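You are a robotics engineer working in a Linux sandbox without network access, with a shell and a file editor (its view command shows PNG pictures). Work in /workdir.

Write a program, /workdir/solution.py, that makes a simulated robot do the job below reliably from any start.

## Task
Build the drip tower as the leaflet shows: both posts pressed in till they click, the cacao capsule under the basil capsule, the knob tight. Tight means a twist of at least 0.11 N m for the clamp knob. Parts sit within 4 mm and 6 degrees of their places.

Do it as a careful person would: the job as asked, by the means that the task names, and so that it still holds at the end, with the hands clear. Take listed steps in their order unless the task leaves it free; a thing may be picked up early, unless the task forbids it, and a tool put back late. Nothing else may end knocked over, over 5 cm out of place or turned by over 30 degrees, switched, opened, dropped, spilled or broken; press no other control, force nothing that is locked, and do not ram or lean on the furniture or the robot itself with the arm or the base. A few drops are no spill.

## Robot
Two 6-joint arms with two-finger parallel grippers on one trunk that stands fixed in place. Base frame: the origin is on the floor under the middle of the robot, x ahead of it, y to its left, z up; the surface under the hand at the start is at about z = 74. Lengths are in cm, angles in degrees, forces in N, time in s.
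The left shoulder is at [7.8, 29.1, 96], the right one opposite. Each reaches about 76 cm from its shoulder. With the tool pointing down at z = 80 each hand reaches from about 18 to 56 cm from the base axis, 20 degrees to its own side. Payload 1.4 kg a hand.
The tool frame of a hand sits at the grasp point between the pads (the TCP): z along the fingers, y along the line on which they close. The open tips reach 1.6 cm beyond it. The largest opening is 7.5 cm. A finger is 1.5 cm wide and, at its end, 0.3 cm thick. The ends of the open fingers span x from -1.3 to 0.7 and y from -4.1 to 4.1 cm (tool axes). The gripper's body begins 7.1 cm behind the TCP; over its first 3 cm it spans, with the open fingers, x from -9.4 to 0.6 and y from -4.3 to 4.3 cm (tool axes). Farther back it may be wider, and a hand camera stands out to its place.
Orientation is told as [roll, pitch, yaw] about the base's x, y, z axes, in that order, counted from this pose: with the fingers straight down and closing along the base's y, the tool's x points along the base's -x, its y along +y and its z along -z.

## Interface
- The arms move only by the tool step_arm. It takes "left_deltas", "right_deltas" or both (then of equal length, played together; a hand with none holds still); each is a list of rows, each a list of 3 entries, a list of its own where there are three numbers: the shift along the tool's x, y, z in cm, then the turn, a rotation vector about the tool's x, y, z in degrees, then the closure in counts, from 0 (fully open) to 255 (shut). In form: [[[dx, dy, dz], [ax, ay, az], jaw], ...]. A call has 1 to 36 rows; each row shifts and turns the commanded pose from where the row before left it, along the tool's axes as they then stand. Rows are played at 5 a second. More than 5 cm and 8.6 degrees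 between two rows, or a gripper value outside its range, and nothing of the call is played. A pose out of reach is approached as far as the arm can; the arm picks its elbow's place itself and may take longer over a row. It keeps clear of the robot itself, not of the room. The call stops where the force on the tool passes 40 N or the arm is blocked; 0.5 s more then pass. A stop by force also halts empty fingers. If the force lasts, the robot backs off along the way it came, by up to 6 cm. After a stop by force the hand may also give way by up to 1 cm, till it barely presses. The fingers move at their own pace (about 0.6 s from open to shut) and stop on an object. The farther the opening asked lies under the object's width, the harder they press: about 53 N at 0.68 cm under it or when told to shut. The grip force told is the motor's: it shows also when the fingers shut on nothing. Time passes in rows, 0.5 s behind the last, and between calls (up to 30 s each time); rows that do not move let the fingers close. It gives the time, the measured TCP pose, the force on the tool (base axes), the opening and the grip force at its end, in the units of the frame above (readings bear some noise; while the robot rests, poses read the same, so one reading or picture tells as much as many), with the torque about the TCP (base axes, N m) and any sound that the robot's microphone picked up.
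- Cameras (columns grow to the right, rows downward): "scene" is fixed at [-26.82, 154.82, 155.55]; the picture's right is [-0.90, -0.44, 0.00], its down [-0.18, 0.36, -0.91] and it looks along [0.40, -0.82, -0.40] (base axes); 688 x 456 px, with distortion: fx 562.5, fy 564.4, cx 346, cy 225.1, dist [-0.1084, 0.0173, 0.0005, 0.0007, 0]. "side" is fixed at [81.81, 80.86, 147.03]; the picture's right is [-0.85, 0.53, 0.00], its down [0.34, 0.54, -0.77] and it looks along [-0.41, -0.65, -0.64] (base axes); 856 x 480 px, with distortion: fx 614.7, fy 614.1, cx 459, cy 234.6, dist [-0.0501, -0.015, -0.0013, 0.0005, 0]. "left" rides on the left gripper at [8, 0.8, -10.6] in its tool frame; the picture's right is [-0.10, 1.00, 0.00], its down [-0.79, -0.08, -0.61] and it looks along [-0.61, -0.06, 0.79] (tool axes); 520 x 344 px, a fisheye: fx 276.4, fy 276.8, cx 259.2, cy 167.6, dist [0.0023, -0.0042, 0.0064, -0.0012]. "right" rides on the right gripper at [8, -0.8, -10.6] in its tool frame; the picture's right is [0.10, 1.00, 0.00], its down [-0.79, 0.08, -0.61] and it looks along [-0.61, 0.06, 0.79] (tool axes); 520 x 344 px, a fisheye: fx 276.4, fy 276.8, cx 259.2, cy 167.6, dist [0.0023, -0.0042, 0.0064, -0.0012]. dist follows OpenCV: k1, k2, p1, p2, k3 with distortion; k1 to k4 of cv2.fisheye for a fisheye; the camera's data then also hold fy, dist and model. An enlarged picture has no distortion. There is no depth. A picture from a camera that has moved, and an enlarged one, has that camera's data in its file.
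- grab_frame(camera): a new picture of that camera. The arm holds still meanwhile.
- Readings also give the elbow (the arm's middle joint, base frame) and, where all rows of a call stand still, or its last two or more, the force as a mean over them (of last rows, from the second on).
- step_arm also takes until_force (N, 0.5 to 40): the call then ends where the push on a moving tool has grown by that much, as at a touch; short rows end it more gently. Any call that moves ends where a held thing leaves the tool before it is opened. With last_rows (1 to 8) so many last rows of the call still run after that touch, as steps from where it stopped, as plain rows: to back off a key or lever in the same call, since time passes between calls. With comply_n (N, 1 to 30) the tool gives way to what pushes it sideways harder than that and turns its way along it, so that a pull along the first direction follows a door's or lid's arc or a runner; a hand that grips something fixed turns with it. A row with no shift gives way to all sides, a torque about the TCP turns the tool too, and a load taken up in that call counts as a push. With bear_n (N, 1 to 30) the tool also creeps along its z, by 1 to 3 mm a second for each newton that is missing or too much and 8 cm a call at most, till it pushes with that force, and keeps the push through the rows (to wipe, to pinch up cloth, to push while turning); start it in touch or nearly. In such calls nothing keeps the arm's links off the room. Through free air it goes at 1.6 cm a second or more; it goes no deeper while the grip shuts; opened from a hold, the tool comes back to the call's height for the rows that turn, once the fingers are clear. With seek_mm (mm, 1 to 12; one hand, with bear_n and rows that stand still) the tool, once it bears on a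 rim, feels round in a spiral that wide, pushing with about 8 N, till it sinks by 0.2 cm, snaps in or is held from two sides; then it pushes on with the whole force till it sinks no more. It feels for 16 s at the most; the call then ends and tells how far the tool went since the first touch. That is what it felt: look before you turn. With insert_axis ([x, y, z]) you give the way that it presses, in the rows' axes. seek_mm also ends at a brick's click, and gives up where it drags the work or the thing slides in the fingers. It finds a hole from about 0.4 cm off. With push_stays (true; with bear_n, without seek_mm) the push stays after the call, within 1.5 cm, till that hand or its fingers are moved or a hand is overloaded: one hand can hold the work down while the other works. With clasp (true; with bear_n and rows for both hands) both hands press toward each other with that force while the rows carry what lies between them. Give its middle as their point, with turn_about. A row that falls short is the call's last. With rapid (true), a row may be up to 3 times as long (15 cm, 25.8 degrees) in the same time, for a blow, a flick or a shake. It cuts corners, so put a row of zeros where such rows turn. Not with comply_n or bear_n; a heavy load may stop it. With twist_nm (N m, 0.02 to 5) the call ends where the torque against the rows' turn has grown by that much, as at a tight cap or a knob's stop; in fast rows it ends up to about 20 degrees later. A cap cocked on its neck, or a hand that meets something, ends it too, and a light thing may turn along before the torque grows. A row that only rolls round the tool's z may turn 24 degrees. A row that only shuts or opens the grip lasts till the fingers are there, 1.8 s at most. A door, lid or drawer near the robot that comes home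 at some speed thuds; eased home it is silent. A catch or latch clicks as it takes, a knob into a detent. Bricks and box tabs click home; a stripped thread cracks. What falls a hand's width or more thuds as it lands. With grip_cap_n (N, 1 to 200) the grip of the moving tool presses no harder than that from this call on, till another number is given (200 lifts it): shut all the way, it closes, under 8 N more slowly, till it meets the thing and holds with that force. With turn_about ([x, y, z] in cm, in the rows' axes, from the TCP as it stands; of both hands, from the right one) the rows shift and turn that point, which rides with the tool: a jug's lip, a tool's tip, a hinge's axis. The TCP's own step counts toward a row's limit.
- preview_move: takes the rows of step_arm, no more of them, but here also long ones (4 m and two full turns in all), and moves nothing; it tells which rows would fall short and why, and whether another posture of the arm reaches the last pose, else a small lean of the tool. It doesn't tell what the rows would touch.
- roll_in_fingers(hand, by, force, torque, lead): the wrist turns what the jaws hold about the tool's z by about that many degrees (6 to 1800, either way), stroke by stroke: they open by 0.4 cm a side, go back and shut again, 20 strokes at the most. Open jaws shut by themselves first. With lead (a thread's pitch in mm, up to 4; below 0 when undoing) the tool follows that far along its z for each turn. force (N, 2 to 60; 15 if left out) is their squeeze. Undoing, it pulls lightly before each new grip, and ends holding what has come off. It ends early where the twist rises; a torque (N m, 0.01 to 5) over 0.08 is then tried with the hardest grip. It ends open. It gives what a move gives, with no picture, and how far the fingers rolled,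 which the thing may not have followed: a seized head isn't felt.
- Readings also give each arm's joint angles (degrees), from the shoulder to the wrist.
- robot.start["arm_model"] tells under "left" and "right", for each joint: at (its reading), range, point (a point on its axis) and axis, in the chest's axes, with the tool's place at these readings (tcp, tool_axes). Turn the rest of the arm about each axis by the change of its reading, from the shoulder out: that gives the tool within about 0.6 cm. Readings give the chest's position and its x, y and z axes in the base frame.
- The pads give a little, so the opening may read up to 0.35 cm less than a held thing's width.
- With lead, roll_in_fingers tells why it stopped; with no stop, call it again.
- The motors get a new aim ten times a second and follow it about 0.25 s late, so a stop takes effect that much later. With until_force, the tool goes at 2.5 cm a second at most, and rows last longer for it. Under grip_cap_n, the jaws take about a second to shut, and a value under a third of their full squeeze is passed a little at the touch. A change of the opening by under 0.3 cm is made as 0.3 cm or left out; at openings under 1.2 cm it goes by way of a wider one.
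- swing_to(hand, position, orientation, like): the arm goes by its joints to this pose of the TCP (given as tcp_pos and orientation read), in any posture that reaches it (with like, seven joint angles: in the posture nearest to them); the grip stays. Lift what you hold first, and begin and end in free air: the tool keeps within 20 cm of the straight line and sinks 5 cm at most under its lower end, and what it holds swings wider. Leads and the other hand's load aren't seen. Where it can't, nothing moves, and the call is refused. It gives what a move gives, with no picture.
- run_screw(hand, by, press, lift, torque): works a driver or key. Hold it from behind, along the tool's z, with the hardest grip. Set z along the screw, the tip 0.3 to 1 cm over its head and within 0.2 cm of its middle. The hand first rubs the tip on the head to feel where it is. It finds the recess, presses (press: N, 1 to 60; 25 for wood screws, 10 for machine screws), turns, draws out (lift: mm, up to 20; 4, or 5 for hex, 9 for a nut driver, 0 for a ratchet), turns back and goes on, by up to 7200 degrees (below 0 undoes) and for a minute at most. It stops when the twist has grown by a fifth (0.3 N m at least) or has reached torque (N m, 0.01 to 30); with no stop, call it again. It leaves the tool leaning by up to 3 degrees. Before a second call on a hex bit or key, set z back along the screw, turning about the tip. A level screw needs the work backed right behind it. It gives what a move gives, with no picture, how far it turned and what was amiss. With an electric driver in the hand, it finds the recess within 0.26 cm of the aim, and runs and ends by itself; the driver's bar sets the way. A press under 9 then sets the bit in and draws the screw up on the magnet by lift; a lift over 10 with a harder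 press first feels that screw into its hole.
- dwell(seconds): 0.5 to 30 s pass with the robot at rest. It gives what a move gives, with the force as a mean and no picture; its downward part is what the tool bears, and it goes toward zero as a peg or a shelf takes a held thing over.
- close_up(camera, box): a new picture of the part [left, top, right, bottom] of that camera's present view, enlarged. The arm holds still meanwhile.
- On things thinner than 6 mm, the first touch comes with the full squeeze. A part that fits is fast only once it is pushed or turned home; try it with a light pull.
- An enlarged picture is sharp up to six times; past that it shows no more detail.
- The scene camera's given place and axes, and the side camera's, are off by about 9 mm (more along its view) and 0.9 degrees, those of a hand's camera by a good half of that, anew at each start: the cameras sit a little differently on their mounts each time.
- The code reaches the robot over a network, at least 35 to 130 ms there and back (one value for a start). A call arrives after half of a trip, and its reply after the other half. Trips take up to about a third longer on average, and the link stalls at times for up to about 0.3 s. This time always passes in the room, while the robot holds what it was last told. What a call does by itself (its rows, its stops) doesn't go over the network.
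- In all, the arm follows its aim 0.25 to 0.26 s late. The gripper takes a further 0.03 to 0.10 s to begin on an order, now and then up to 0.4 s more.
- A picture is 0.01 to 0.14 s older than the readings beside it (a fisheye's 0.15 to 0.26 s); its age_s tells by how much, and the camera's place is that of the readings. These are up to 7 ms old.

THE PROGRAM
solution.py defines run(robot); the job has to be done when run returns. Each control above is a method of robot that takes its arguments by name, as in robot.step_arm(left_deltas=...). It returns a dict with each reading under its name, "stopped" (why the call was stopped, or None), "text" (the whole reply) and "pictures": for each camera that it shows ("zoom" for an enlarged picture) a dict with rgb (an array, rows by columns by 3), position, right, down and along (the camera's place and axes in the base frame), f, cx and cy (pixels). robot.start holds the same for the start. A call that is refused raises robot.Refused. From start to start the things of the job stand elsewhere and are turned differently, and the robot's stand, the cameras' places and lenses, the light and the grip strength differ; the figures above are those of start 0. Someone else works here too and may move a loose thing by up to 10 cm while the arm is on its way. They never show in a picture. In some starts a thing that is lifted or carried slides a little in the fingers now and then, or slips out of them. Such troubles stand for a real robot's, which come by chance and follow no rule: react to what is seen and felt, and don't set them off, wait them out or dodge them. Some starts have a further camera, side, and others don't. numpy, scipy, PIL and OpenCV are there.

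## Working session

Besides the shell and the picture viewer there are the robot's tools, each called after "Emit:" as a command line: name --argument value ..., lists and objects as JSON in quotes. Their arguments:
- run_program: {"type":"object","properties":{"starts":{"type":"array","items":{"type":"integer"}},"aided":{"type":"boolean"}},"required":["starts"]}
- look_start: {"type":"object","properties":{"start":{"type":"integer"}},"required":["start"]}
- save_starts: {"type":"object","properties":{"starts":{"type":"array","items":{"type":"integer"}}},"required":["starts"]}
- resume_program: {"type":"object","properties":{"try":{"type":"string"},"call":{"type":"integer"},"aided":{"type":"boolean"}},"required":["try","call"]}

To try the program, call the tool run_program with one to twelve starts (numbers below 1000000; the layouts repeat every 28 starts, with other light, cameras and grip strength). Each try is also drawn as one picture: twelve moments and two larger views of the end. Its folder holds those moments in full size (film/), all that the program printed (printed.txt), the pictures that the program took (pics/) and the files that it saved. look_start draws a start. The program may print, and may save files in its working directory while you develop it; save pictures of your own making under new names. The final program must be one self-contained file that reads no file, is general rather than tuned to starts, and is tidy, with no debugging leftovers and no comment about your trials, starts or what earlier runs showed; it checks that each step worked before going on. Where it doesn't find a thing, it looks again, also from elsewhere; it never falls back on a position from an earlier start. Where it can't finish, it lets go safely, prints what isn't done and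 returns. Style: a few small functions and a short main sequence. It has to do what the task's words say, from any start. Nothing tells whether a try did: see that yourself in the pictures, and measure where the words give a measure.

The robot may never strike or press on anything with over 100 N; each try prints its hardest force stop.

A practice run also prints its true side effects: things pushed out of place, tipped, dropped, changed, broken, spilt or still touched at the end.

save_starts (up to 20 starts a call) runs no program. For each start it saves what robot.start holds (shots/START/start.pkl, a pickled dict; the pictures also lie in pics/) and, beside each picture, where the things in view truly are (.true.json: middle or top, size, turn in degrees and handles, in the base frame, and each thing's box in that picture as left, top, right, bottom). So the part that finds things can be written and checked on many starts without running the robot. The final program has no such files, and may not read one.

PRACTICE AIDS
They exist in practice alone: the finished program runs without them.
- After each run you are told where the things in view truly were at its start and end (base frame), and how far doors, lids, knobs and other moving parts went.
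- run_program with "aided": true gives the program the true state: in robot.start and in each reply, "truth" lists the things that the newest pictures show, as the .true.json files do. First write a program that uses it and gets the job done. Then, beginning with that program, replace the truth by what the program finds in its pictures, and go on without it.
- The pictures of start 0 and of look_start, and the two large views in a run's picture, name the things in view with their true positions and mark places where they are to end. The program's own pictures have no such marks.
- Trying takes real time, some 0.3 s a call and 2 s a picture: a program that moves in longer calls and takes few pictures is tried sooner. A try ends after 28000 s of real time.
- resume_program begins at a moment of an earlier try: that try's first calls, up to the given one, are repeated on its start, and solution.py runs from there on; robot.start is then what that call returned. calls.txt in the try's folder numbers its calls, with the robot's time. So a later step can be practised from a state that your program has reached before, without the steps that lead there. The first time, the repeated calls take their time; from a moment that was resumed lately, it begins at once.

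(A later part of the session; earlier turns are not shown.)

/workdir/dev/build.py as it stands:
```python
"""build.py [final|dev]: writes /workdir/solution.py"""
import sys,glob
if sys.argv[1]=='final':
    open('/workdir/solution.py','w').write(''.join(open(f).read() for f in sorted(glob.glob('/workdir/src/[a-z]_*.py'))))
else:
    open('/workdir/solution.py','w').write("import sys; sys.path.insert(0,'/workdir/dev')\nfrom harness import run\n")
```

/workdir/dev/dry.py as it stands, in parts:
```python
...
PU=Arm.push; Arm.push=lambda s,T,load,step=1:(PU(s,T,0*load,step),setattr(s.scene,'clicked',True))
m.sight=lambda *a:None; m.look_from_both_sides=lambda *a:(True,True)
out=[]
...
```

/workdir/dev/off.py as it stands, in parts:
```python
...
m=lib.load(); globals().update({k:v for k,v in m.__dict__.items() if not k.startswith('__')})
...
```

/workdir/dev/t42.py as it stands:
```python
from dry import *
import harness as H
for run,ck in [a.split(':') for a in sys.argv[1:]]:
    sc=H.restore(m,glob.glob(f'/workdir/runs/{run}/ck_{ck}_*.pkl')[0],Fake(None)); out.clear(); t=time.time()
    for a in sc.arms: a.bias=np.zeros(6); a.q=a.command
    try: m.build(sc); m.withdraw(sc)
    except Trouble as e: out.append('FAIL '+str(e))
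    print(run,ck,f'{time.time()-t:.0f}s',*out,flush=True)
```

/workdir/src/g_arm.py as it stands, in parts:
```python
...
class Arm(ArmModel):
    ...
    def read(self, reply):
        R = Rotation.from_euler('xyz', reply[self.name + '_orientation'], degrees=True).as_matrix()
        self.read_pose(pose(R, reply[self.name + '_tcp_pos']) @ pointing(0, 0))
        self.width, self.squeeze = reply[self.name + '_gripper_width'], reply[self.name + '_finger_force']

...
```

```bash
cd /workdir/src; cat m_build.py
```

```text
# ---------------------------------------------------------------- building the tower

# x and z: the seat on the support; entry and release: how far over its seat the part begins to go in, and is let go
Step = namedtuple('Step', 'name support x z entry release')
LEAFLET = [
    Step(FLASK, BASE, RECESS_X, 2.4, .6, 0), Step(FUNNEL, FLASK, 0, 5.6, .9, 0),
    Step(LONG_POST, BASE, SOCKET_X, .94, 2.06, 0), Step(SMALL_ARM, LONG_POST, 0, 13.57, 1.62, 0),
    Step(SHORT_POST, LONG_POST, 0, 13.2, 2, 0), Step(GLASS, SMALL_ARM, ARM_REACH, -2.42, 2.5, 0),
    Step(FILTER, GLASS, 0, 1.3, 5.6, 0), Step(CACAO, FILTER, 0, .44, 6.8, 4.55), Step(BASIL, FILTER, 0, 2.58, 4.67, 2.4),
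    Step(SPREADER, GLASS, 0, 6.3, 2.15, 0), Step(LARGE_ARM, SHORT_POST, 0, 10.35, 1.45, 0),
    Step(KNOB, SHORT_POST, 0, 11.94, 1.15, .7), Step(RESERVOIR, LARGE_ARM, ARM_REACH, -2.22, 2.3, 0),
    Step(LID, RESERVOIR, 0, 6.8, .6, 0), Step(NEEDLE, LID, 0, -4.8, 6.4, 0)]
UNFASTENED = {LONG_POST: .9, SHORT_POST: .9, KNOB: .9}  # how high these may stand till they are pressed or screwed home
HOVER = .45
SUPPORTS = {step.name: step.support for step in LEAFLET}
ROUND_PLAY, POST_PLAY, ARM_PLAY = spread(.05, .02, .25, 0), spread(.02, .02, .3, .5), spread(.03, .03, 1, 1.5)
PLAYS = {BASE: spread(.05, 0, 0, .3), LONG_POST: POST_PLAY, SHORT_POST: POST_PLAY, SMALL_ARM: ARM_PLAY, LARGE_ARM: ARM_PLAY}


def stack(name):
    """The part and all that bears it, down to the base."""
    return [name] + (stack(SUPPORTS[name]) if name in SUPPORTS else [])


def jostle(scene, names, much=1):
    """Each of these parts of the tower may have shifted in its seat, along with all that it bears."""
    for name in names:
        load = [part for part in scene.tower if name in stack(part.name)]
        scene.belief.shake(load, scene[name].pose, much * PLAYS.get(name, ROUND_PLAY))


def seat(scene, step):
    """Where the part belongs: on its support, and turned as the base is."""
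    support = scene[step.support]
    if support.shape.symmetry > 4:
        return support.pose @ turn(Z, heading(scene[BASE].pose) - heading(support.pose)) @ shift(step.x, 0, step.z)
    turns = support.pose @ alike(support.shape)
    return turns[np.abs(wrap(heading(turns) - heading(scene[BASE].pose))).argmin()] @ shift(step.x, 0, step.z)


def mouth(scene, step):
    return (seat(scene, step) @ shift(z=step.entry))[:3, 3]


def in_seat(scene, step, high=0):
    thing = scene[step.name]
    miss = inv(seat(scene, step)) @ thing.pose
    turned = thing.shape.symmetry < 24 and abs(wrap(heading(miss), 360 / thing.shape.symmetry)) > 6
    return norm(miss[:2, 3]) < .4 and abs(miss[Z, 3]) < .35 + high and lean(miss) < 6 and not turned


def stands_in_seat(scene, step):
    """Whether the part is in its seat, but for being pressed or screwed home."""
    return in_seat(scene, step, UNFASTENED.get(step.name, 0))


def look_from_both_sides(scene, step, point, thorough=False):
    """Returns whether the part showed, and whether its support did or else the parts that hide the support."""
    part, support = scene[step.name], scene[step.support]
    looks = [look(arm, point, 5, [support, part], thorough) for arm in scene.arms]
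    seen = {thing for fits in looks for thing in fits if is_seen(thing, fits[thing])}
    covered = all(fits[support].count < 25 for fits in looks) and not seen.isdisjoint(scene.built)
    return part in seen, support in seen or covered


def line_up(arm, step, spin):
    """Brings the held part right over its seat, by looking from both sides."""
    scene, thing, doubt = arm.scene, arm.held, SLIP
    for attempt in range(5):
        thing.shake(doubt)
        jostle(scene, stack(step.support), doubt[0] / SLIP[0])
        seen = look_from_both_sides(scene, step, mouth(scene, step) + [0, 0, 1], bool(doubt[0] > SLIP[0]))
        if not all(seen) and doubt[0] > SLIP[0]:
            raise Lost(scene[step.support] if seen[0] else thing)
        doubt = SLIP / 6 if all(seen) else 4 * SLIP
        P = seat(scene, step) @ shift(z=step.entry + HOVER) @ spin
        miss = between(thing.pose, P)
        if all(seen) and attempt and norm(miss[:2]) < .08 and norm(miss[3:]) < 1.5 * DEG:
            return
        if all(seen):
            arm.drop_to(P @ inv(thing.T), thing.T[:3, 3])


def insert(arm, step):
    """Sets the held part into its seat; where it catches on the rim, lifts it and lines it up anew."""
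    scene, thing = arm.scene, arm.held
    rise = max(rise_from(scene, thing, seat(scene, step)) + .5, step.entry + 1.5)
    spin = best_turn(arm, thing, seat(scene, step) @ shift(z=step.release), rise - step.release)
    arm.travel(seat(scene, step) @ shift(z=rise) @ spin @ inv(thing.T))
    arm.aim(seat(scene, step) @ shift(z=step.entry + 1.2) @ spin @ inv(thing.T), .5)
    point = mouth(scene, step)
    arm.other.opening = FULL_OPENING
    arm.other.travel(viewpoint(arm.other, point, [thing, scene[step.support]], [point - arm.camera[:3, 3]]))
    is_post = thing.shape.symmetry == 4
    for _ in range(4):
        line_up(arm, step, spin)
        P = seat(scene, step) @ shift(z=step.release) @ spin
        if lower(arm, P, P[:3, Z], 12 if is_post else 6, 0 if step.name in CAPSULES else 3) < (1.1 if is_post else .4):
            return
        arm.slide(P @ shift(z=step.entry + 1.2 - step.release) @ inv(thing.T), .5)
    raise Trouble(f'the {thing.name} does not go in')


def shows_at_seat(scene, step, P):
    """Looks for the part at about P; if it does not show in its seat, also from other places."""
    thing, support, sights = scene[step.name], scene[step.support], []
    place, doubt = inv(support.pose) @ P, spread(.1, .2, 1.5, 1.5) / (1 + (step.name in CAPSULES))
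    for attempt in (1, 2, 3):
        jostle(scene, stack(step.support), attempt)
        thing.put(support.pose @ place, attempt * doubt, like=support)
        if look_from_both_sides(scene, step, thing.middle)[0] and (attempt == 3 or stands_in_seat(scene, step)):
            return True
        for arm in scene.arms if attempt < 3 else ():
            sights.append(thing.middle - arm.camera[:3, 3])
            with suppress(Trouble):
                arm.travel(viewpoint(arm, thing.middle, [thing], sights, tilt=15))
    scene.forget(thing)
    return False


def carry_to_seat(scene, step):
    """Sets the part into its seat, or first moves it to where it can be taken in the right way."""
    thing = scene[step.name]
    ways = ways_to_take(scene, thing, GRIPS[step.name][1], scene.furniture([thing]))
    P = seat(scene, step)
    grasp = plan_transfer(scene, thing, ways, P @ shift(z=step.release))
    if not ways and norm((thing.pose - P)[:3, 3]) < 1.5:
        raise Lost(thing)
    if not grasp or burden(scene, thing):
        return set_aside(scene, thing)
    take(thing, grasp)
    insert(grasp.arm, step)
    let_go(grasp.arm, grasp.width)
    if not shows_at_seat(scene, step, seat(scene, step) if step.name in CAPSULES else thing.pose):
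        raise Lost(thing)


def press_home(scene, step):
    """Takes the post that stands in its socket and presses it down, harder and harder, till it clicks."""
    post = scene[step.name]
    ways = ways_to_take(scene, post, GRIPS[step.name][1], scene.furniture([post]))
    if not ways:
        raise Trouble(f'the {post.name} cannot be reached')
    arm = ways[0].arm
    reach_for(post, ways[0])
    close_on(post, ways[0], 60)
    arm.relax()
    for force in range(9, 40, 3):
        if not scene.clicked:
            arm.push(arm.pose, arm.load(post.middle, -force * post.pose[:3, Z]), .5)
    let_go(arm, ways[0].width)
    sight(arm, post, spread(.1, .2, 1, 1))
    if not scene.clicked:
        raise Trouble(f'the {post.name} does not click')


KNOB_HOLD = shift(z=1.14) @ pinch(45)
KNOB_WIDTH, KNOB_PITCH, KNOB_SQUEEZE, KNOB_TWIST = 3, .125, 40, .22


def widest_swing(scene, knob):
    """The arm that can swing farthest round the knob, and the ends of that swing as turns of KNOB_HOLD."""
    angles, swings = np.arange(-150, 151, 2) - heading(knob.pose), []
    for arm in scene.arms:
        q = arm.joints_for(knob.pose @ turn(Z, angles) @ KNOB_HOLD)
        usable = joint_room(q) > 8
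        usable[usable] = clearance(arm.balls(q[usable], opening_for(KNOB_WIDTH)), scene.furniture([knob])) > .3
        swings.append((arm, angles[usable]))
    arm, angles = max(swings, key=lambda swing: len(swing[1]))
    if len(angles) < 15:
        raise Trouble('the knob cannot be reached')
    return arm, angles[0], angles[-1]


def swing(arm, knob, start, end, press=0, **options):
    """Swings the hand round the knob. Returns the turn at which it got to, and whether the twist stopped it."""
    q = arm.reach(knob.pose @ turn(Z, start + (end - start) * eased(abs(end - start) / 6)) @ KNOB_HOLD)
    try:
        arm.play(q + arm.load(knob.middle, (0, 0, -press), q=q), **options)
    except Stopped as stop:
        if 'torque' not in str(stop):
            raise
        return end + wrap(heading(inv(knob.pose) @ arm.pose @ inv(KNOB_HOLD)) - end), True
    return end, False


def screw_tight(scene, step):
    """Turns the knob down its stud, stroke by stroke, till it resists three strokes running."""
    knob, resisted = scene[KNOB], 0
    arm, low, high = widest_swing(scene, knob)
    angle = (low + high) / 2
    grasp = Grasp(0, arm, turn(Z, angle) @ KNOB_HOLD, KNOB_WIDTH)
    reach_for(knob, grasp)
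    for _ in range(int(3600 / (high - low))):
        start, _ = swing(arm, knob, angle, (low + high) / 2 if resisted else high)
        close_on(knob, grasp, KNOB_SQUEEZE)
        angle, stopped = swing(arm, knob, start, low, 3, twist_nm=KNOB_TWIST)
        arm.relax()
        arm.set_opening(opening_for(KNOB_WIDTH))
        gap = (inv(seat(scene, step)) @ knob.pose)[Z, 3]
        knob.T = knob.T @ shift(z=-np.clip(gap, 0, KNOB_PITCH * (start - angle) / 360))
        resisted = resisted + 1 if stopped else 0
        if resisted == 3:
            break
    swing(arm, knob, angle, (low + high) / 2)
    let_go(arm, KNOB_WIDTH)
    sight(arm, knob, spread(.05, .3, 1, 1))
    if resisted < 3:
        raise Trouble('the knob does not get tight')
```

```bash
cd /workdir/dev; export OMP_NUM_THREADS=1 OPENBLAS_NUM_THREADS=1
python - <<'E'
s=open('dry.py').read()
s=s.replace("m.sight=lambda *a:None;","m.is_wedged=lambda *a:False; m.look=lambda *a:{}\nm.sight=lambda *a:None;")
open('dry.py','w').write(s)
E
(timeout 550 python t42.py 028_start39:928 028_start91:94 028_start91:247 028_start42:94 > ../tmp/t42.txt 2>&1 &) ; timeout 550 python dry.py $(seq 0 19) > ../tmp/dry.txt 2>&1; cat ../tmp/t42.txt; cat ../tmp/dry.txt | cut -c1-600
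```

```text
028_start39 928 14s PULL:arm:l50[-2.1  2.1] PULL:arm:l50[-3.   5.2] large:r45(6) >(48,-26) large:r30(2) knob:r35(2) reser:l30(2) lid:l35(3) needl:r40(4)
028_start91 94 28s basil:r10(1) >(34,-20) small:l5(4) >(48,43) filte:l20(1) >(46,19) drag:l50w4.28x17[ 59.   7. 325.] drag:l30w2.8x10[ 52.   3. 301.] drag:l20w2.8x20[ 42.  -2. 212.] drag:r10w2.8x8[ 39.  -3. 182.] flask:r20(1) funne:l25(1) long:r40(3) small:l25(2) short:r35(2) glass:l45(4) filte:l25(2) cacao:r20(2) basil:r20(2) sprea:l25(2) large:r30(3) knob:r35(2) reser:l30(2) lid:l35(3) needl:r40(3)
028_start91 247 20s drag:l45w4.28x17[ 59.   7. 326.] drag:l30w2.8x10[ 52.   3. 300.] drag:l20w2.8x21[ 42.  -2. 212.] drag:r10w2.8x7[ 39.  -4. 185.] flask:r20(1) funne:l25(1) long:r40(3) small:l25(2) short:r35(2) glass:l45(4) filte:r25(2) cacao:r20(2) basil:r20(2) sprea:l25(2) large:r30(3) knob:r35(2) reser:l30(2) lid:l35(3) needl:r40(3)
028_start42 94 19s large:r5(2) >(45,-38) drag:r20w2.8x19[ 39.  -4. 181.] flask:l15(1) funne:l25(1) long:r25(2) small:r5(3) >(45,-17) small:r25(2) short:r30(2) glass:l25(2) filte:l30(2) cacao:r25(2) basil:r20(3) reser:l15(2) >(54,39) sprea:l25(2) large:r35(3) knob:r35(2) reser:l35(2) lid:r35(3) needl:r40(4)
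0 18s small:r15(1) >(48,-29) large:r20(4) >(45,-44) drag:l10w2.8x25[ 39.  -4. 181.] flask:l20(1) funne:l25(1) long:r40(3) small:r20(2) short:r35(3) glass:l25(2) filte:l50(5) cacao:r20(2) basil:l25(2) sprea:l25(2) large:r30(3) knob:r35(2) reser:l30(2) lid:l35(3) needl:r40(4)
1 20s small:r15(1) >(42,-38) large:r15(2) >(51,-17) drag:l15w2.8x16[ 39.  -4. 181.] flask:l20(1) funne:l50(4) long:r35(2) small:r20(2) short:r40(3) glass:l25(2) filte:l25(2) cacao:r20(2) basil:r25(2) sprea:l25(2) large:r30(3) knob:l40(2) reser:l30(2) lid:l35(2) needl:r45(4)
2 20s small:r15(1) >(42,-26) drag:r20w2.8x24[ 39.  -4. 183.] flask:l20(1) funne:l25(1) long:r50(4) small:r20(2) short:r50(4) glass:l45(4) filte:l25(2) cacao:r20(2) basil:r20(2) sprea:l25(2) large:r35(7) !!large ring arm: there is no free way for the right arm large:r35(10) >(48,-20) large:r30(3) knob:r35(2) reser:l30(2) lid:l35(2) needl:r50(4)
3 19s sprea:r20(1) >(37,-23) drag:r10w2.8x19[ 39.  -1. 184.] flask:r25(1) funne:l20(1) long:r20(2) small:r10(6) short:r30(2) glass:l25(2) filte:l30(2) cacao:l25(2) basil:l25(2) sprea:r20(2) large:r0(4) >(48,-44) large:r30(3) knob:l40(3) reser:l30(2) lid:l30(3) needl:r40(4)
4 18s small:r10(2) >(45,-41) drag:l15w2.8x20[ 39.  -3. 183.] flask:l20(1) funne:l20(1) long:r55(6) small:r20(2) short:r50(4) glass:l35(2) filte:l25(2) cacao:r20(2) basil:r25(2) sprea:r25(2) large:r35(3) knob:l45(3) reser:l30(2) lid:r35(2) needl:r45(4)
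5 12s drag:l15w2.8x24[ 40.  -4. 179.] flask:l15(1) funne:l20(1) long:r50(4) small:r15(4) short:r35(3) glass:l35(2) filte:l25(2) cacao:r25(2) basil:r25(2) sprea:r25(2) large:r15(2) >(48,-20) large:r35(3) knob:r35(2) reser:l40(2) lid:l35(2) needl:r40(4)
6 23s knob:r15(1) >(43,-38) flask:r15(1) >(34,-44) drag:l10w2.8x17[ 40.  -1. 177.] flask:r15(1) funne:l20(1) long:r20(2) small:r15(5) short:r35(3) glass:l30(2) filte:l25(2) cacao:r30(4) basil:r25(2) sprea:l20(2) large:r35(4) knob:r35(2) reser:l30(2) lid:r35(2) needl:r40(4)
7 28s basil:r10(1) >(34,-20) small:l10(5) >(45,43) filte:l20(1) >(43,19) drag:l50w4.28x17[ 58.   8. 325.] drag:l30w2.8x10[ 51.   3. 301.] drag:l20w2.8x20[ 42.  -2. 213.] drag:r10w2.8x8[ 39.  -4. 185.] flask:r20(1) funne:l20(1) long:r45(3) small:l25(2) short:r35(2) glass:l45(3) filte:l25(2) cacao:r20(2) basil:r20(2) sprea:l25(2) large:r30(3) knob:r35(2) reser:l30(2) lid:l35(3) needl:r40(4)
8 18s small:r10(2) >(42,-19) filte:l20(1) >(43,40) drag:r20w2.8x19[ 40.  -4. 179.] flask:r20(1) funne:l30(2) long:r30(2) small:r20(2) short:r30(2) glass:l25(2) filte:l25(2) cacao:r40(3) basil:r20(2) sprea:l25(2) large:r30(3) knob:r35(2) reser:l35(2) lid:l35(3) needl:r40(4)
9 17s basil:r20(1) >(43,-20) drag:l0w2.8x18[ 37.  -1. 176.] flask:l10(2) funne:l20(1) long:r40(4) small:r10(2) >(48,-35) small:r20(2) short:r30(3) glass:l25(2) filte:l25(2) cacao:r20(2) basil:r20(2) sprea:l20(2) large:l35(7) >(45,39) large:l35(3) knob:r35(2) reser:l30(2) lid:l35(2) needl:r40(4)
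10 21s flask:l15(1) >(34,16) small:r15(2) >(45,-23) drag:r35w5.08x17[51. -4. 55.] drag:r20w2.8x19[ 42.  -5. 141.] drag:l15w2.8x10[ 39.  -5. 180.] flask:l15(1) funne:l25(1) long:r60(6) small:r20(2) short:r50(4) glass:l25(2) filte:l25(2) cacao:r25(2) basil:r20(2) sprea:l25(2) large:r30(6) knob:r35(2) reser:l30(2) lid:l50(8) needl:r45(4)
11 28s sprea:r15(1) >(43,-32) small:r10(2) >(45,-44) drag:l15w2.8x18[ 44.   3. 215.] drag:r15w2.8x11[ 39.  -2. 185.] flask:l15(1) funne:l35(2) long:r35(2) small:r20(2) short:r30(2) glass:l25(2) filte:l40(3) cacao:r20(2) basil:r25(2) sprea:r20(2) PULL:arm:l50[-3.   5.2] knob:r20(1) >(43,-17) large:r45(8) >(48,-29) large:r30(3) knob:r35(2) reser:l30(2) lid:l35(3) needl:r40(4)
12 21s flask:l15(1) >(43,43) large:r10(3) >(48,-38) drag:l10w2.8x31[ 39.  -3. 182.] flask:l20(1) funne:l25(1) long:r35(2) small:l20(3) short:r35(2) glass:l30(2) filte:l25(2) cacao:r20(2) basil:r20(2) sprea:l20(2) large:r30(3) knob:r35(2) reser:l30(2) lid:r45(4) needl:r40(4)
13 17s filte:l20(1) >(40,46) drag:l10w2.8x20[ 39.  -2. 180.] flask:l15(1) funne:l40(3) long:r30(2) small:r25(2) short:r30(2) glass:l50(4) filte:l25(2) cacao:r25(2) basil:r45(4) sprea:l25(2) large:r35(3) knob:r35(2) reser:l50(6) lid:r35(2) needl:r40(4)
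14 18s large:r5(2) >(45,-38) drag:r20w2.8x19[ 39.  -4. 181.] flask:l20(1) funne:l20(1) long:r25(2) small:r5(3) >(45,-17) small:r20(2) short:r30(2) glass:l20(2) filte:l30(2) cacao:r20(2) basil:r20(3) reser:l30(1) >(55,39) sprea:l25(2) large:r30(3) knob:r35(2) reser:l35(2) lid:r35(3) !!reservoir lid: there is no free way for the right arm lid:l35(3) needl:r40(4)
15 16s lid:l15(1) >(40,22) drag:l10w2.8x25[ 41.  -0. 172.] flask:l10(1) funne:l20(1) long:r50(4) small:l25(2) short:r45(4) glass:l40(2) filte:l40(3) cacao:r25(2) basil:r20(2) sprea:l25(2) large:r40(5) knob:r35(3) reser:l30(2) lid:l35(3) needl:r45(4)
16 24s small:r20(2) >(45,-20) large:r15(2) >(57,-32) drag:l10w2.8x27[ 35.  -2. 203.] drag:r5w2.8x8[ 37.  -2. 181.] flask:r20(1) funne:l20(1) long:r30(2) small:r20(2) short:r30(2) glass:l30(2) filte:l20(3) cacao:l35(3) basil:r20(2) sprea:l20(2) large:r35(3) knob:l40(2) reser:l30(2) lid:l30(4) needl:r40(3)
17 20s drag:l15w2.8x19[ 40.   0. 207.] drag:r10w2.8x7[ 40.  -2. 182.] flask:r20(1) funne:l25(1) long:r35(2) small:r20(3) short:r30(2) glass:l35(2) filte:l25(2) cacao:r20(2) basil:r20(2) sprea:l25(2) large:r10(2) >(48,-20) large:r35(3) knob:r35(3) reser:l30(2) lid:r35(3) needl:r40(4)
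18 17s cacao:l15(1) >(40,13) drag:r15w2.8x20[ 39.  -3. 182.] flask:l20(1) funne:l40(2) long:r35(3) small:r15(4) short:r30(2) glass:l50(3) filte:r25(2) cacao:l25(2) basil:r20(2) sprea:l20(2) large:r30(5) knob:r35(2) reser:l35(2) lid:l35(2) needl:r40(4)
19 22s drag:r5w2.8x25[ 39.  -4. 178.] flask:l20(1) funne:l25(1) long:r40(3) small:r20(2) short:r30(2) glass:r30(2) filte:l25(2) cacao:r20(2) basil:r30(3) PULL:spreader:l50[-2.  0.] PULL:spreader:l45[-1.4  1.4] PULL:spreader:l45[-1.9 -0.5] PULL:spreader:l55[-6.3  0. ] PULL:spreader:l30[-1.9 -0.5] sprea:l35(4) large:r30(4) >(45,10) large:r35(3) knob:l40(2) reser:l40(3) lid:l35(2) needl:r40(3)
```

```bash
cd /workdir; python dev/build.py dev; cat dev/cfg.json; cat solution.py; df -h /workdir | tail -1; du -sh runs
```

```text
{"truth":1}
import sys; sys.path.insert(0,'/workdir/dev')
from harness import run
/dev/vda        252G   15G   67G  19% /
14G	runs
```

Emit:
run_program --starts '[119,67,70,75,57,30,62,65,68]'

```text
start 119: the program ran to its end; ended at 2342 s after 1242 calls; force stops 0; side effects: none; picture: runs/029_start119/film.png
truly, at the start (base frame, cm): tower base middle [70.7, 6.0, 75.5], turned -88.0 degrees; small flask middle [35.9, 9.4, 77.2], turned -19.0 degrees; drip funnel middle [55.4, 29.1, 79.1], turned -108.0 degrees; small ring arm middle [49.7, 0.7, 74.8], turned -10.0 degrees; large ring arm middle [45.9, -21.1, 74.8], turned -100.0 degrees; infusion glass middle [71.8, 37.1, 77.4], turned 64.0 degrees; stem filter middle [50.1, 12.2, 77.6], turned 89.0 degrees; cacao capsule middle [36.8, -33.2, 75.1], turned 93.0 degrees; basil capsule middle [32.4, -10.6, 75.1], turned -124.0 degrees; drip spreader middle [35.5, 20.6, 74.8], turned -91.0 degrees; rum reservoir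 middle [37.1, 29.9, 77.7], turned 102.0 degrees; reservoir lid middle [44.5, 27.5, 74.8], turned -67.0 degrees; valve needle middle [61.7, -24.7, 78.5], turned -100.0 degrees; long post middle [64.0, -11.8, 84.0], turned -100.0 degrees; short post middle [62.8, -18.2, 83.0], turned -100.0 degrees; clamp knob middle [44.1, -34.9, 75.3], turned 151.0 degrees
truly, at the end (base frame, cm): tower base middle [38.3, -4.1, 75.5], turned -170.0 degrees; small flask middle [34.9, -4.8, 79.6], turned -22.0 degrees; drip funnel middle [34.8, -4.8, 83.5], turned -156.0 degrees; small ring arm middle [38.1, -4.1, 89.3], turned -170.0 degrees; large ring arm middle [37.9, -4.2, 99.3], turned -169.0 degrees; infusion glass middle [34.9, -4.8, 89.5], turned 14.0 degrees; stem filter middle [34.8, -4.9, 91.0], turned 89.0 degrees; cacao capsule middle [34.9, -4.9, 88.9], turned 145.0 degrees; basil capsule middle [34.8, -4.8, 91.0], turned -108.0 degrees; drip spreader middle [34.9, -4.8, 93.1], turned -126.0 degrees; rum reservoir middle [34.9, -4.8, 100.0], turned 53.0 degrees; reservoir lid middle [34.9, -4.9, 103.9], turned -117.0 degrees; valve needle middle [34.9, -4.9, 102.3], turned -63.0 degrees; long post middle [43.2, -3.2, 82.5], turned -80.0 degrees; short post middle [43.2, -3.2, 94.7], turned -79.0 degrees; clamp knob middle [43.2, -3.2, 101.4], turned -176.0 degrees
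small ring arm: stopped in row 7 (left hand): the held thing left the tool; the commanded pose is now the measured one
finished
15 built; calls 1242 wall 3823 cpu 153 MB 539

start 67: the program ran to its end; ended at 1919 s after 1124 calls; force stops 0; side effects: none; picture: runs/029_start67/film.png
truly, at the start (base frame, cm): tower base middle [54.2, 6.3, 75.5], turned -84.0 degrees; small flask middle [36.8, 19.0, 77.2], turned 176.0 degrees; drip funnel middle [67.2, 29.2, 79.1], turned -94.0 degrees; small ring arm middle [39.2, -7.2, 74.8], turned 107.0 degrees; large ring arm middle [70.0, -3.8, 74.8], turned -109.0 degrees; infusion glass middle [38.0, 39.9, 77.4], turned 175.0 degrees; stem filter middle [66.4, 16.8, 77.6], turned -32.0 degrees; cacao capsule middle [42.4, -21.3, 75.1], turned 26.0 degrees; basil capsule middle [57.8, -31.5, 75.1], turned -153.0 degrees; drip spreader middle [39.1, 7.0, 74.8], turned -24.0 degrees; rum reservoir middle [37.4, 49.2, 77.7], turned 106.0 degrees; reservoir lid middle [41.2, 27.8, 74.8], turned -116.0 degrees; valve needle middle [58.6, -22.2, 78.5], turned -89.0 degrees; long post middle [58.4, -9.1, 84.0], turned -89.0 degrees; short post middle [58.5, -15.6, 83.0], turned -89.0 degrees; clamp knob middle [50.9, -11.7, 75.3], turned -68.0 degrees
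truly, at the end (base frame, cm): tower base middle [36.6, -3.7, 75.5], turned -173.0 degrees; small flask middle [33.0, -4.1, 79.6], turned 139.0 degrees; drip funnel middle [32.9, -4.1, 83.5], turned -143.0 degrees; small ring arm middle [36.4, -3.7, 89.3], turned -173.0 degrees; large ring arm middle [36.3, -3.8, 99.3], turned -173.0 degrees; infusion glass middle [33.0, -4.2, 89.5], turned 110.0 degrees; stem filter middle [32.9, -4.1, 91.0], turned -70.0 degrees; cacao capsule middle [32.9, -4.2, 88.9], turned 49.0 degrees; basil capsule middle [32.9, -4.2, 91.0], turned -128.0 degrees; drip spreader middle [32.9, -4.2, 93.1], turned -33.0 degrees; rum reservoir middle [33.1, -4.1, 100.0], turned 22.0 degrees; reservoir lid middle [33.1, -4.1, 103.9], turned -169.0 degrees; valve needle middle [33.1, -4.1, 102.3], turned -52.0 degrees; long post middle [41.6, -3.1, 82.5], turned -83.0 degrees; short post middle [41.5, -3.1, 94.7], turned -83.0 degrees; clamp knob middle [41.5, -3.1, 101.4], turned -75.0 degrees
large ring arm: the large ring arm cannot be set down as it is held
finished
15 built; calls 1124 wall 3195 cpu 161 MB 535

start 70: the program ran to its end; ended at 1905 s after 1133 calls; force stops 0; side effects: none; picture: runs/029_start70/film.png
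truly, at the start (base frame, cm): tower base middle [55.8, -3.6, 75.5], turned -138.0 degrees; small flask middle [41.9, 22.0, 77.2], turned 89.0 degrees; drip funnel middle [54.6, 20.0, 79.1], turned -90.0 degrees; small ring arm middle [29.5, -23.9, 74.8], turned -29.0 degrees; large ring arm middle [28.5, -6.2, 74.8], turned -163.0 degrees; infusion glass middle [28.1, 38.3, 77.4], turned -97.0 degrees; stem filter middle [60.6, 12.3, 77.6], turned 5.0 degrees; cacao capsule middle [44.0, -49.2, 75.1], turned 113.0 degrees; basil capsule middle [23.5, -39.8, 75.1], turned 6.0 degrees; drip spreader middle [43.4, 43.2, 74.8], turned 179.0 degrees; rum reservoir middle [40.0, 39.1, 77.4], turned -43.0 degrees; reservoir lid middle [32.8, 8.2, 74.8], turned -48.0 degrees; valve needle middle [56.2, -34.0, 78.5], turned -80.0 degrees; long post middle [54.0, -21.1, 84.0], turned -80.0 degrees; short post middle [55.1, -27.5, 83.0], turned -80.0 degrees; clamp knob middle [43.0, -26.4, 75.3], turned -162.0 degrees
truly, at the end (base frame, cm): tower base middle [39.9, -3.8, 75.5], turned -177.0 degrees; small flask middle [36.4, -4.0, 79.6], turned 62.0 degrees; drip funnel middle [36.4, -4.0, 83.5], turned -118.0 degrees; small ring arm middle [39.7, -3.8, 89.3], turned -177.0 degrees; large ring arm middle [39.5, -3.8, 99.3], turned -177.0 degrees; infusion glass middle [36.4, -3.9, 89.5], turned 145.0 degrees; stem filter middle [36.5, -3.9, 91.0], turned -22.0 degrees; cacao capsule middle [36.5, -3.9, 88.9], turned -178.0 degrees; basil capsule middle [36.4, -3.9, 91.0], turned 130.0 degrees; drip spreader middle [36.4, -3.9, 93.1], turned 123.0 degrees; rum reservoir middle [36.4, -4.0, 100.0], turned -96.0 degrees; reservoir lid middle [36.4, -4.0, 103.9],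 turned -29.0 degrees; valve needle middle [36.4, -4.0, 102.3], turned -27.0 degrees; long post middle [44.9, -3.6, 82.5], turned -87.0 degrees; short post middle [44.9, -3.6, 94.7], turned -87.0 degrees; clamp knob middle [44.8, -3.6, 101.4], turned -152.0 degrees
finished
15 built; calls 1133 wall 3211 cpu 144 MB 528

start 75: the program ran to its end; ended at 1835 s after 1082 calls; force stops 0; side effects: none; picture: runs/029_start75/film.png
truly, at the start (base frame, cm): tower base middle [39.2, -2.5, 75.5], turned -39.0 degrees; small flask middle [45.6, 24.8, 77.2], turned -82.0 degrees; drip funnel middle [57.2, 18.0, 79.1], turned -90.0 degrees; small ring arm middle [43.4, -25.9, 74.8], turned -107.0 degrees; large ring arm middle [58.0, 1.6, 74.8], turned -101.0 degrees; infusion glass middle [33.8, 18.6, 77.4], turned -166.0 degrees; stem filter middle [38.9, 39.2, 77.6], turned 152.0 degrees; cacao capsule middle [44.7, -41.8, 75.1], turned -3.0 degrees; basil capsule middle [63.4, -37.1, 75.1], turned -74.0 degrees; drip spreader middle [78.0, 31.2, 74.8], turned -58.0 degrees; rum reservoir middle [67.9, 19.8, 77.7], turned -89.0 degrees; reservoir lid middle [43.0, 47.9, 74.8], turned -107.0 degrees; valve needle middle [57.8, -26.5, 78.5], turned -107.0 degrees; long post middle [61.6, -13.9, 84.0], turned -107.0 degrees; short post middle [59.7, -20.1, 83.0], turned -107.0 degrees; clamp knob middle [33.6, -25.2, 75.3], turned 141.0 degrees
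truly, at the end (base frame, cm): tower base middle [39.0, -3.3, 75.5], turned -167.0 degrees; small flask middle [35.7, -4.0, 79.6], turned -115.0 degrees; drip funnel middle [35.7, -4.1, 83.5], turned -123.0 degrees; small ring arm middle [38.8, -3.3, 89.3], turned -167.0 degrees; large ring arm middle [38.6, -3.2, 99.3], turned -169.0 degrees; infusion glass middle [35.6, -4.1, 89.5], turned 162.0 degrees; stem filter middle [35.5, -4.1, 91.0], turned 91.0 degrees; cacao capsule middle [35.5, -4.2, 88.9], turned 42.0 degrees; basil capsule middle [35.5, -4.2, 91.0], turned -31.0 degrees; drip spreader middle [35.5, -4.1, 93.1], turned -95.0 degrees; rum reservoir middle [35.7, -3.8, 100.0], turned -123.0 degrees; reservoir lid middle [35.7, -3.9, 103.9], turned 176.0 degrees; valve needle middle [35.7, -3.9, 102.3], turned -63.0 degrees; long post middle [43.9, -2.2, 82.5], turned -77.0 degrees; short post middle [43.9, -2.2, 94.7], turned -78.0 degrees; clamp knob middle [43.8, -2.2, 101.4], turned 135.0 degrees
large ring arm: stopped in row 4 (right hand): the held thing left the tool; the commanded pose is now the measured one
finished
15 built; calls 1082 wall 3051 cpu 118 MB 505

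start 57: the program ran to its end; ended at 1675 s after 1048 calls; force stops 0; side effects: none; picture: runs/029_start57/film.png
truly, at the start (base frame, cm): tower base middle [48.4, 6.6, 75.5], turned -167.0 degrees; small flask middle [52.3, 48.5, 77.2], turned -114.0 degrees; drip funnel middle [71.1, 16.2, 79.1], turned -93.0 degrees; small ring arm middle [39.7, -12.2, 74.8], turned -90.0 degrees; large ring arm middle [49.5, -9.9, 74.8], turned -88.0 degrees; infusion glass middle [40.7, 51.9, 77.4], turned -91.0 degrees; stem filter middle [33.0, 30.2, 77.6], turned -171.0 degrees; cacao capsule middle [43.0, -26.9, 75.1], turned 116.0 degrees; basil capsule middle [52.2, -40.9, 75.1], turned -11.0 degrees; drip spreader middle [53.6, 22.1, 74.8], turned -80.0 degrees; rum reservoir middle [36.1, 42.6, 77.7], turned 30.0 degrees; reservoir lid middle [46.9, 35.0, 74.8], turned -73.0 degrees; valve needle middle [68.0, -24.1, 78.5], turned -62.0 degrees; long post middle [61.9, -12.5, 84.0], turned -62.0 degrees; short post middle [64.9, -18.3, 83.0], turned -62.0 degrees; clamp knob middle [35.3, -22.8, 75.3], turned -105.0 degrees
truly, at the end (base frame, cm): tower base middle [39.2, -4.0, 75.5], turned -175.0 degrees; small flask middle [35.8, -4.4, 79.6], turned 176.0 degrees; drip funnel middle [35.8, -4.4, 83.5], turned -130.0 degrees; small ring arm middle [39.0, -4.0, 89.3], turned -176.0 degrees; large ring arm middle [38.8, -4.0, 99.3], turned -175.0 degrees; infusion glass middle [35.7, -4.2, 89.5], turned -176.0 degrees; stem filter middle [35.6, -4.3, 91.0], turned 104.0 degrees; cacao capsule middle [35.7, -4.3, 88.9], turned 152.0 degrees; basil capsule middle [35.6, -4.2, 91.0], turned 41.0 degrees; drip spreader middle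 [35.7, -4.2, 93.1], turned -133.0 degrees; rum reservoir middle [35.7, -4.2, 100.0], turned -54.0 degrees; reservoir lid middle [35.7, -4.3, 103.9], turned -143.0 degrees; valve needle middle [35.7, -4.3, 102.3], turned -25.0 degrees; long post middle [44.2, -3.6, 82.5], turned -86.0 degrees; short post middle [44.2, -3.6, 94.7], turned -85.0 degrees; clamp knob middle [44.1, -3.6, 101.4], turned -118.0 degrees
finished
15 built; calls 1048 wall 2927 cpu 112 MB 541

start 30: the program ran to its end; ended at 2779 s after 1638 calls; force stops 0; side effects: none; picture: runs/029_start30/film.png
truly, at the start (base frame, cm): tower base middle [53.5, 5.1, 75.5], turned -89.0 degrees; small flask middle [41.4, 18.6, 77.2], turned -42.0 degrees; drip funnel middle [59.3, 22.2, 79.1], turned -92.0 degrees; small ring arm middle [36.1, 1.5, 74.8], turned -178.0 degrees; large ring arm middle [55.2, -18.7, 74.8], turned 29.0 degrees; infusion glass middle [71.7, 40.7, 77.4], turned 133.0 degrees; stem filter middle [47.4, 30.0, 77.6], turned -82.0 degrees; cacao capsule middle [51.3, -34.2, 75.1], turned -100.0 degrees; basil capsule middle [42.7, -39.0, 75.1], turned 55.0 degrees; drip spreader middle [39.3, 36.7, 74.8], turned 109.0 degrees; rum reservoir middle [41.4, 44.1, 77.7], turned 128.0 degrees; reservoir lid middle [52.0, 54.9, 74.8], turned -4.0 degrees; long post middle [68.2, -9.9, 84.0], turned -74.0 degrees; short post middle [70.0, -16.1, 83.0], turned -74.0 degrees; clamp knob middle [52.4, -45.5, 75.3], turned -60.0 degrees; glassware holder middle [59.6, 32.2, 76.2], turned -92.0 degrees
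truly, at the end (base frame, cm): tower base middle [38.1, -3.2, 75.5], turned -171.0 degrees; small flask middle [34.8, -3.8, 79.6], turned -80.0 degrees; drip funnel middle [34.9, -3.9, 83.5], turned -126.0 degrees; small ring arm middle [37.9, -3.2, 89.3], turned -171.0 degrees; large ring arm middle [37.8, -3.1, 99.3], turned -172.0 degrees; infusion glass middle [34.7, -3.7, 89.5], turned 69.0 degrees; stem filter middle [34.6, -3.7, 91.0], turned -131.0 degrees; basil capsule middle [34.6, -3.6, 91.0], turned 110.0 degrees; drip spreader middle [34.6, -3.7, 93.1], turned -4.0 degrees; rum reservoir middle [34.0, 62.7, 74.3], turned 122.0 degrees; reservoir lid middle [52.0, 54.9, 74.8], turned -4.0 degrees; valve needle middle [71.7, -22.5, 78.5], turned -74.0 degrees; long post middle [43.1, -2.4, 82.5], turned -81.0 degrees; short post middle [43.1, -2.4, 94.7], turned -82.0 degrees; clamp knob middle [43.1, -2.4, 101.4], turned -25.0 degrees; glassware holder middle [59.6, 32.2, 76.2], turned -92.0 degrees
rum reservoir: stopped in row 6 (left hand): the held thing left the tool; the commanded pose is now the measured one
rum reservoir: the rum reservoir cannot be found
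rum reservoir: the rum reservoir is not where it was
rum reservoir: the rum reservoir cannot be found
rum reservoir: the rum reservoir cannot be found
rum reservoir: the rum reservoir cannot be found
rum reservoir: the rum reservoir cannot be found
rum reservoir: the rum reservoir cannot be found
rum reservoir: the rum reservoir cannot be found
ended: Trouble('the rum reservoir could not be built in')
12 built; calls 1638 wall 5950 cpu 437 MB 519

start 62: the program ran to its end; ended at 1772 s after 1083 calls; force stops 0; side effects: none; picture: runs/029_start62/film.png
truly, at the start (base frame, cm): tower base middle [49.3, 10.6, 75.5], turned 176.0 degrees; small flask middle [48.0, -5.3, 77.2], turned 1.0 degrees; drip funnel middle [52.6, 23.1, 79.1], turned -106.0 degrees; small ring arm middle [38.1, -20.5, 74.8], turned 86.0 degrees; large ring arm middle [25.1, -9.0, 74.8], turned -89.0 degrees; infusion glass middle [61.3, 25.1, 77.4], turned 133.0 degrees; stem filter middle [47.0, 52.0, 77.6], turned 76.0 degrees; cacao capsule middle [65.2, -15.7, 75.1], turned -34.0 degrees; basil capsule middle [56.5, -36.3, 75.1], turned 47.0 degrees; drip spreader middle [33.8, 25.9, 74.8], turned 87.0 degrees; rum reservoir middle [36.4, 38.3, 77.7], turned -156.0 degrees; reservoir lid middle [29.0, 17.3, 74.8], turned -176.0 degrees; valve needle middle [49.8, -27.1, 78.5], turned -106.0 degrees; long post middle [53.2, -14.4, 84.0], turned -106.0 degrees; short post middle [51.5, -20.7, 83.0], turned -106.0 degrees; clamp knob middle [38.3, -1.8, 75.3], turned 175.0 degrees
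truly, at the end (base frame, cm): tower base middle [39.7, -0.3, 75.5], turned -177.0 degrees; small flask middle [36.2, -0.5, 79.6], turned -11.0 degrees; drip funnel middle [36.2, -0.5, 83.5], turned -147.0 degrees; small ring arm middle [39.5, -0.4, 89.3], turned -176.0 degrees; large ring arm middle [39.4, -0.4, 99.3], turned -177.0 degrees; infusion glass middle [36.3, -0.6, 89.5], turned 92.0 degrees; stem filter middle [36.2, -0.6, 91.0], turned 3.0 degrees; cacao capsule middle [36.2, -0.7, 88.9], turned -16.0 degrees; basil capsule middle [36.3, -0.5, 91.0], turned 79.0 degrees; drip spreader middle [36.3, -0.6, 93.1], turned 60.0 degrees; rum reservoir middle [36.3, -0.5, 100.0], turned 146.0 degrees; reservoir lid middle [36.3, -0.6, 103.9], turned 153.0 degrees; valve needle middle [36.4, -0.6, 102.3], turned -57.0 degrees; long post middle [44.7, -0.1, 82.5], turned -87.0 degrees; short post middle [44.7, -0.1, 94.7], turned -86.0 degrees; clamp knob middle [44.7, -0.1, 101.4], turned 149.0 degrees
finished
15 built; calls 1083 wall 3118 cpu 108 MB 532

start 65: the program ran to its end; ended at 1809 s after 1118 calls; force stops 0; side effects: none; picture: runs/029_start65/film.png
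truly, at the start (base frame, cm): tower base middle [32.5, 14.3, 75.5], turned 179.0 degrees; small flask middle [25.7, 25.3, 77.2], turned -167.0 degrees; drip funnel middle [56.2, 30.6, 79.1], turned -107.0 degrees; small ring arm middle [34.0, -29.4, 74.8], turned -53.0 degrees; large ring arm middle [56.4, 7.9, 74.8], turned -4.0 degrees; infusion glass middle [42.7, 35.8, 77.4], turned 85.0 degrees; stem filter middle [57.2, 18.3, 77.6], turned -146.0 degrees; cacao capsule middle [40.1, -12.7, 75.1], turned 47.0 degrees; basil capsule middle [40.0, -4.2, 75.1], turned -21.0 degrees; drip spreader middle [33.0, 36.5, 74.8], turned -164.0 degrees; rum reservoir middle [35.8, 53.1, 77.7], turned 71.0 degrees; reservoir lid middle [45.9, 25.7, 74.8], turned 14.0 degrees; valve needle middle [52.6, -24.4, 78.5], turned -124.0 degrees; long post middle [59.9, -13.4, 84.0], turned -124.0 degrees; short post middle [56.3, -18.9, 83.0], turned -124.0 degrees; clamp knob middle [63.5, -35.6, 75.3], turned 149.0 degrees
truly, at the end (base frame, cm): tower base middle [38.1, -0.7, 75.5], turned 177.0 degrees; small flask middle [34.6, -0.6, 79.6], turned 174.0 degrees; drip funnel middle [34.6, -0.7, 83.5], turned -153.0 degrees; small ring arm middle [37.9, -0.7, 89.3], turned 177.0 degrees; large ring arm middle [37.8, -0.8, 99.3], turned 178.0 degrees; infusion glass middle [34.7, -0.6, 89.5], turned 22.0 degrees; stem filter middle [34.6, -0.6, 91.0], turned 180.0 degrees; cacao capsule middle [34.6, -0.7, 88.9], turned 75.0 degrees; basil capsule middle [34.5, -0.7, 91.0], turned -23.0 degrees; drip spreader middle [34.7, -0.6, 93.1], turned 117.0 degrees; rum reservoir middle [34.7, -0.6, 100.0], turned -7.0 degrees; reservoir lid middle [34.6, -0.7, 103.9], turned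 -19.0 degrees; valve needle middle [34.6, -0.7, 102.3], turned -79.0 degrees; long post middle [43.1, -0.9, 82.5], turned -93.0 degrees; short post middle [43.1, -0.9, 94.7], turned -92.0 degrees; clamp knob middle [43.1, -0.9, 101.4], turned -171.0 degrees
finished
15 built; calls 1118 wall 2964 cpu 96 MB 503

start 68: the program ran to its end; ended at 1734 s after 1088 calls; force stops 0; side effects: none; picture: runs/029_start68/film.png
truly, at the start (base frame, cm): tower base middle [53.7, 14.7, 75.5], turned 91.0 degrees; small flask middle [35.9, 6.5, 77.2], turned -172.0 degrees; drip funnel middle [60.1, 34.3, 79.1], turned -95.0 degrees; small ring arm middle [31.4, 19.2, 74.8], turned 73.0 degrees; large ring arm middle [38.3, -7.6, 74.8], turned 22.0 degrees; infusion glass middle [54.6, 61.2, 77.4], turned 3.0 degrees; stem filter middle [41.0, 30.9, 77.6], turned -84.0 degrees; cacao capsule middle [35.0, -22.9, 75.1], turned -54.0 degrees; basil capsule middle [46.4, -26.1, 75.1], turned 32.0 degrees; drip spreader middle [26.3, 43.6, 74.8], turned -19.0 degrees; rum reservoir middle [34.7, 53.9, 77.7], turned -32.0 degrees; reservoir lid middle [26.4, 32.4, 74.8], turned -97.0 degrees; valve needle middle [60.2, -14.9, 78.5], turned -78.0 degrees; long post middle [57.4, -2.2, 84.0], turned -78.0 degrees; short post middle [58.8, -8.5, 83.0], turned -78.0 degrees; clamp knob middle [47.1, -18.5, 75.3], turned 109.0 degrees
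truly, at the end (base frame, cm): tower base middle [37.5, -2.5, 75.5], turned 180.0 degrees; small flask middle [34.1, -2.4, 79.6], turned 170.0 degrees; drip funnel middle [34.1, -2.4, 83.5], turned -149.0 degrees; small ring arm middle [37.3, -2.5, 89.3], turned -180.0 degrees; large ring arm middle [37.1, -2.4, 99.3], turned 179.0 degrees; infusion glass middle [34.0, -2.4, 89.5], turned -58.0 degrees; stem filter middle [34.0, -2.4, 91.0], turned -129.0 degrees; cacao capsule middle [34.0, -2.4, 88.9], turned -37.0 degrees; basil capsule middle [34.0, -2.3, 91.0], turned 83.0 degrees; drip spreader middle [33.9, -2.5, 93.1], turned -120.0 degrees; rum reservoir middle [34.0, -2.4, 100.0], turned -122.0 degrees; reservoir lid middle [34.0, -2.4, 103.9], turned -125.0 degrees; valve needle middle [34.0, -2.5, 102.3], turned -45.0 degrees; long post middle [42.5, -2.5, 82.5], turned -90.0 degrees; short post middle [42.5, -2.5, 94.7], turned -90.0 degrees; clamp knob middle [42.4, -2.5, 101.4], turned 103.0 degrees
small flask: the small flask is not where it was
finished
15 built; calls 1088 wall 2927 cpu 108 MB 529
```

```bash
cd /workdir; grep -n "left the tool" runs/029_start30/log.txt | head; cat dev/lg; n=$(grep -n "left the tool" runs/029_start30/log.txt | head -1 | cut -d: -f1); sed -n "$((n-30)),$((n+40))p" runs/029_start30/log.txt | cut -c1-230
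```

```text
410: 941     !! Stopped stopped in row 6 (left hand): the held thing left the tool; the commanded pose is now the measured one
#!/bin/bash
# lg RUN [from] [to]: the trace without tracebacks
grep -E '^ *[0-9]+ ' /workdir/runs/$1/log.txt | grep -v "TEXT \['stops" | awk -v a=${2:-0} -v b=${3:-99999} '$1>=a&&$1<=b' | sed -E 's/ +/ /g; s/\[ /[/g; s/ \]/]/g; s/\b0\./\./g' | cut -c1-${W:-190}
 820     swing 45->-81 False [ 0.16  0.02 -0.08 -0.37 -0.24  0.77] [-0.31, -0.07, 0.05] 
 826     swing 45->-81 False [-0.03  0.08 -0.07 -0.14 -0.05  0.49] [-0.22, 0.14, 0.01] 
 832     swing 45->-81 False [ 0.1   0.06 -0.02 -0.65 -0.34  0.6 ] [-0.31, 0.03, 0.04] 
 838     swing 45->-81 False [ 0.09  0.07 -0.1  -0.15 -0.25  0.68] [-0.3, 0.01, 0.05] 
 844     swing 45->-81 False [ 0.09  0.11  0.03 -0.22 -0.65  0.42] [-0.31, -0.08, 0.09] 
 850     swing 45->-81 False [ 0.15  0.02  0.15 -0.3  -0.44  0.74] [-0.31, 0.05, 0.04] 
 856     swing 45->-81 False [ 0.1   0.02 -0.1  -0.22 -0.05  0.71] [-0.25, -0.1, 0.06] 
 862     swing 45->-81 False [ 0.07  0.04 -0.05 -0.29 -0.15  0.74] [-0.29, 0.05, 0.08] 
 868     swing 45->-81 False [ 0.09  0.   -0.09 -0.14 -0.05  0.58] [-0.43, 0.07, 0.11] 
 874     swing 45->-81 False [ 0.24 -0.02 -0.11 -0.45 -0.34  0.8 ] [-0.52, 0.21, 0.07] 
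 880     swing 45->-81 False [-0.01  0.06 -0.14 -0.22 -0.25  0.62] [-0.19, 0.3, 0.09] 
 886     swing 45->-81 False [ 0.21 -0.    0.02 -0.38 -0.64  0.97] [-0.4, -0.01, 0.06] 
 892     swing 45->-81 False [ 0.05  0.04 -0.18 -0.28  0.05  0.55] [-0.16, 0.0, 0.06] 
 898     swing 45->-81 False [ 0.22  0.    0.08 -0.22 -0.54  0.52] [-0.34, 0.07, 0.01] 
 904      !! Stopped stopped in row 12 (right hand): the torque grew by the amount asked; the commanded pose is now the measured one
 904     swing 45->1 True [ 0.14 -0.02  0.05 -0.53 -0.2  -0.  ] [0.09, -0.03, -0.15] 
 910      !! Stopped stopped in row 3 (right hand): the torque grew by the amount asked; the commanded pose is now the measured one
 910     swing -18->-22 True [ 0.04  0.03 -0.08 -0.25 -0.   -0.  ] [-0.03, -0.05, -0.2] 
 916      !! Stopped stopped in row 3 (right hand): the torque grew by the amount asked; the commanded pose is now the measured one
 916     swing -18->-21 True [-0.08 -0.01 -0.18 -0.67  0.47  0.  ] [0.04, -0.09, -0.21] 
 919    let_go right
 924      look right knob:0.80/40 arm:0.78/49
 924    seated clamp knob None [0.01 0.01 0.02] lean 0.1 yaw -134.9 z 100.14 
 925  advance rum reservoir
 925   take rum reservoir left tilt30 cost2.0
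 929      look left rese:0.80/124 rack:0.94/45
 933      look left rese:0.79/120 rack:0.95/50
 940      look left rese:0.82/106 rack:0.91/40
 940    held w 5.76 f 22.7 [-0.18 -0.01 -0.08 -0.22  0.19 -0.09]
 940   insert left rum reservoir
 941     !! Stopped stopped in row 6 (left hand): the held thing left the tool; the commanded pose is now the measured one
 941  clear_hands
 942   let_go left 0.00
 946  advance rum reservoir
 946   search rum reservoir
 946    search_round rum reservoir
 962     missing [('rum reservoir', 0.39, array([41., 48., 74.]))] leaning []
 962    survey_all
1010    missing [('rum reservoir', 0.52, array([35., 54., 74.]))] leaning []
1010    !! Trouble the rum reservoir cannot be found
1010  clear_hands
1012  advance rum reservoir
1012   search rum reservoir
1012    search_round rum reservoir
1028     missing [('rum reservoir', 0.52, array([35., 54., 74.]))] leaning []
1028    survey_all
1096    missing [] leaning [('rum reservoir', 36)]
1096  advance rum reservoir
1096   take rum reservoir left tilt30 cost4.2
1099      look left rese:0.12/115
1100      look left rese:0.30/125
1100    !! Lost the rum reservoir is not where it was
1100  clear_hands
1102  advance rum reservoir
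1102   search rum reservoir
1102    search_round rum reservoir
1118     missing [('rum reservoir', 0.45, array([37., 63., 74.]))] leaning []
1118    survey_all
1186    missing [('rum reservoir', 0.65, array([ 25., -49.,  74.]))] leaning []
1186    search_round rum reservoir
1202     missing [('rum reservoir', 0, 0)] leaning []
1202    !! Trouble the rum reservoir cannot be found
1202  clear_hands
1204  advance rum reservoir
1204   search rum reservoir
1204    search_round rum reservoir
1219     missing [('rum reservoir', 0, 0)] leaning []
1219    survey_all
1282    missing [('rum reservoir', 0.78, array([35., 62., 74.]))] leaning []
1282    search_round rum reservoir
1298     missing [('rum reservoir', 0, 0)] leaning []
```

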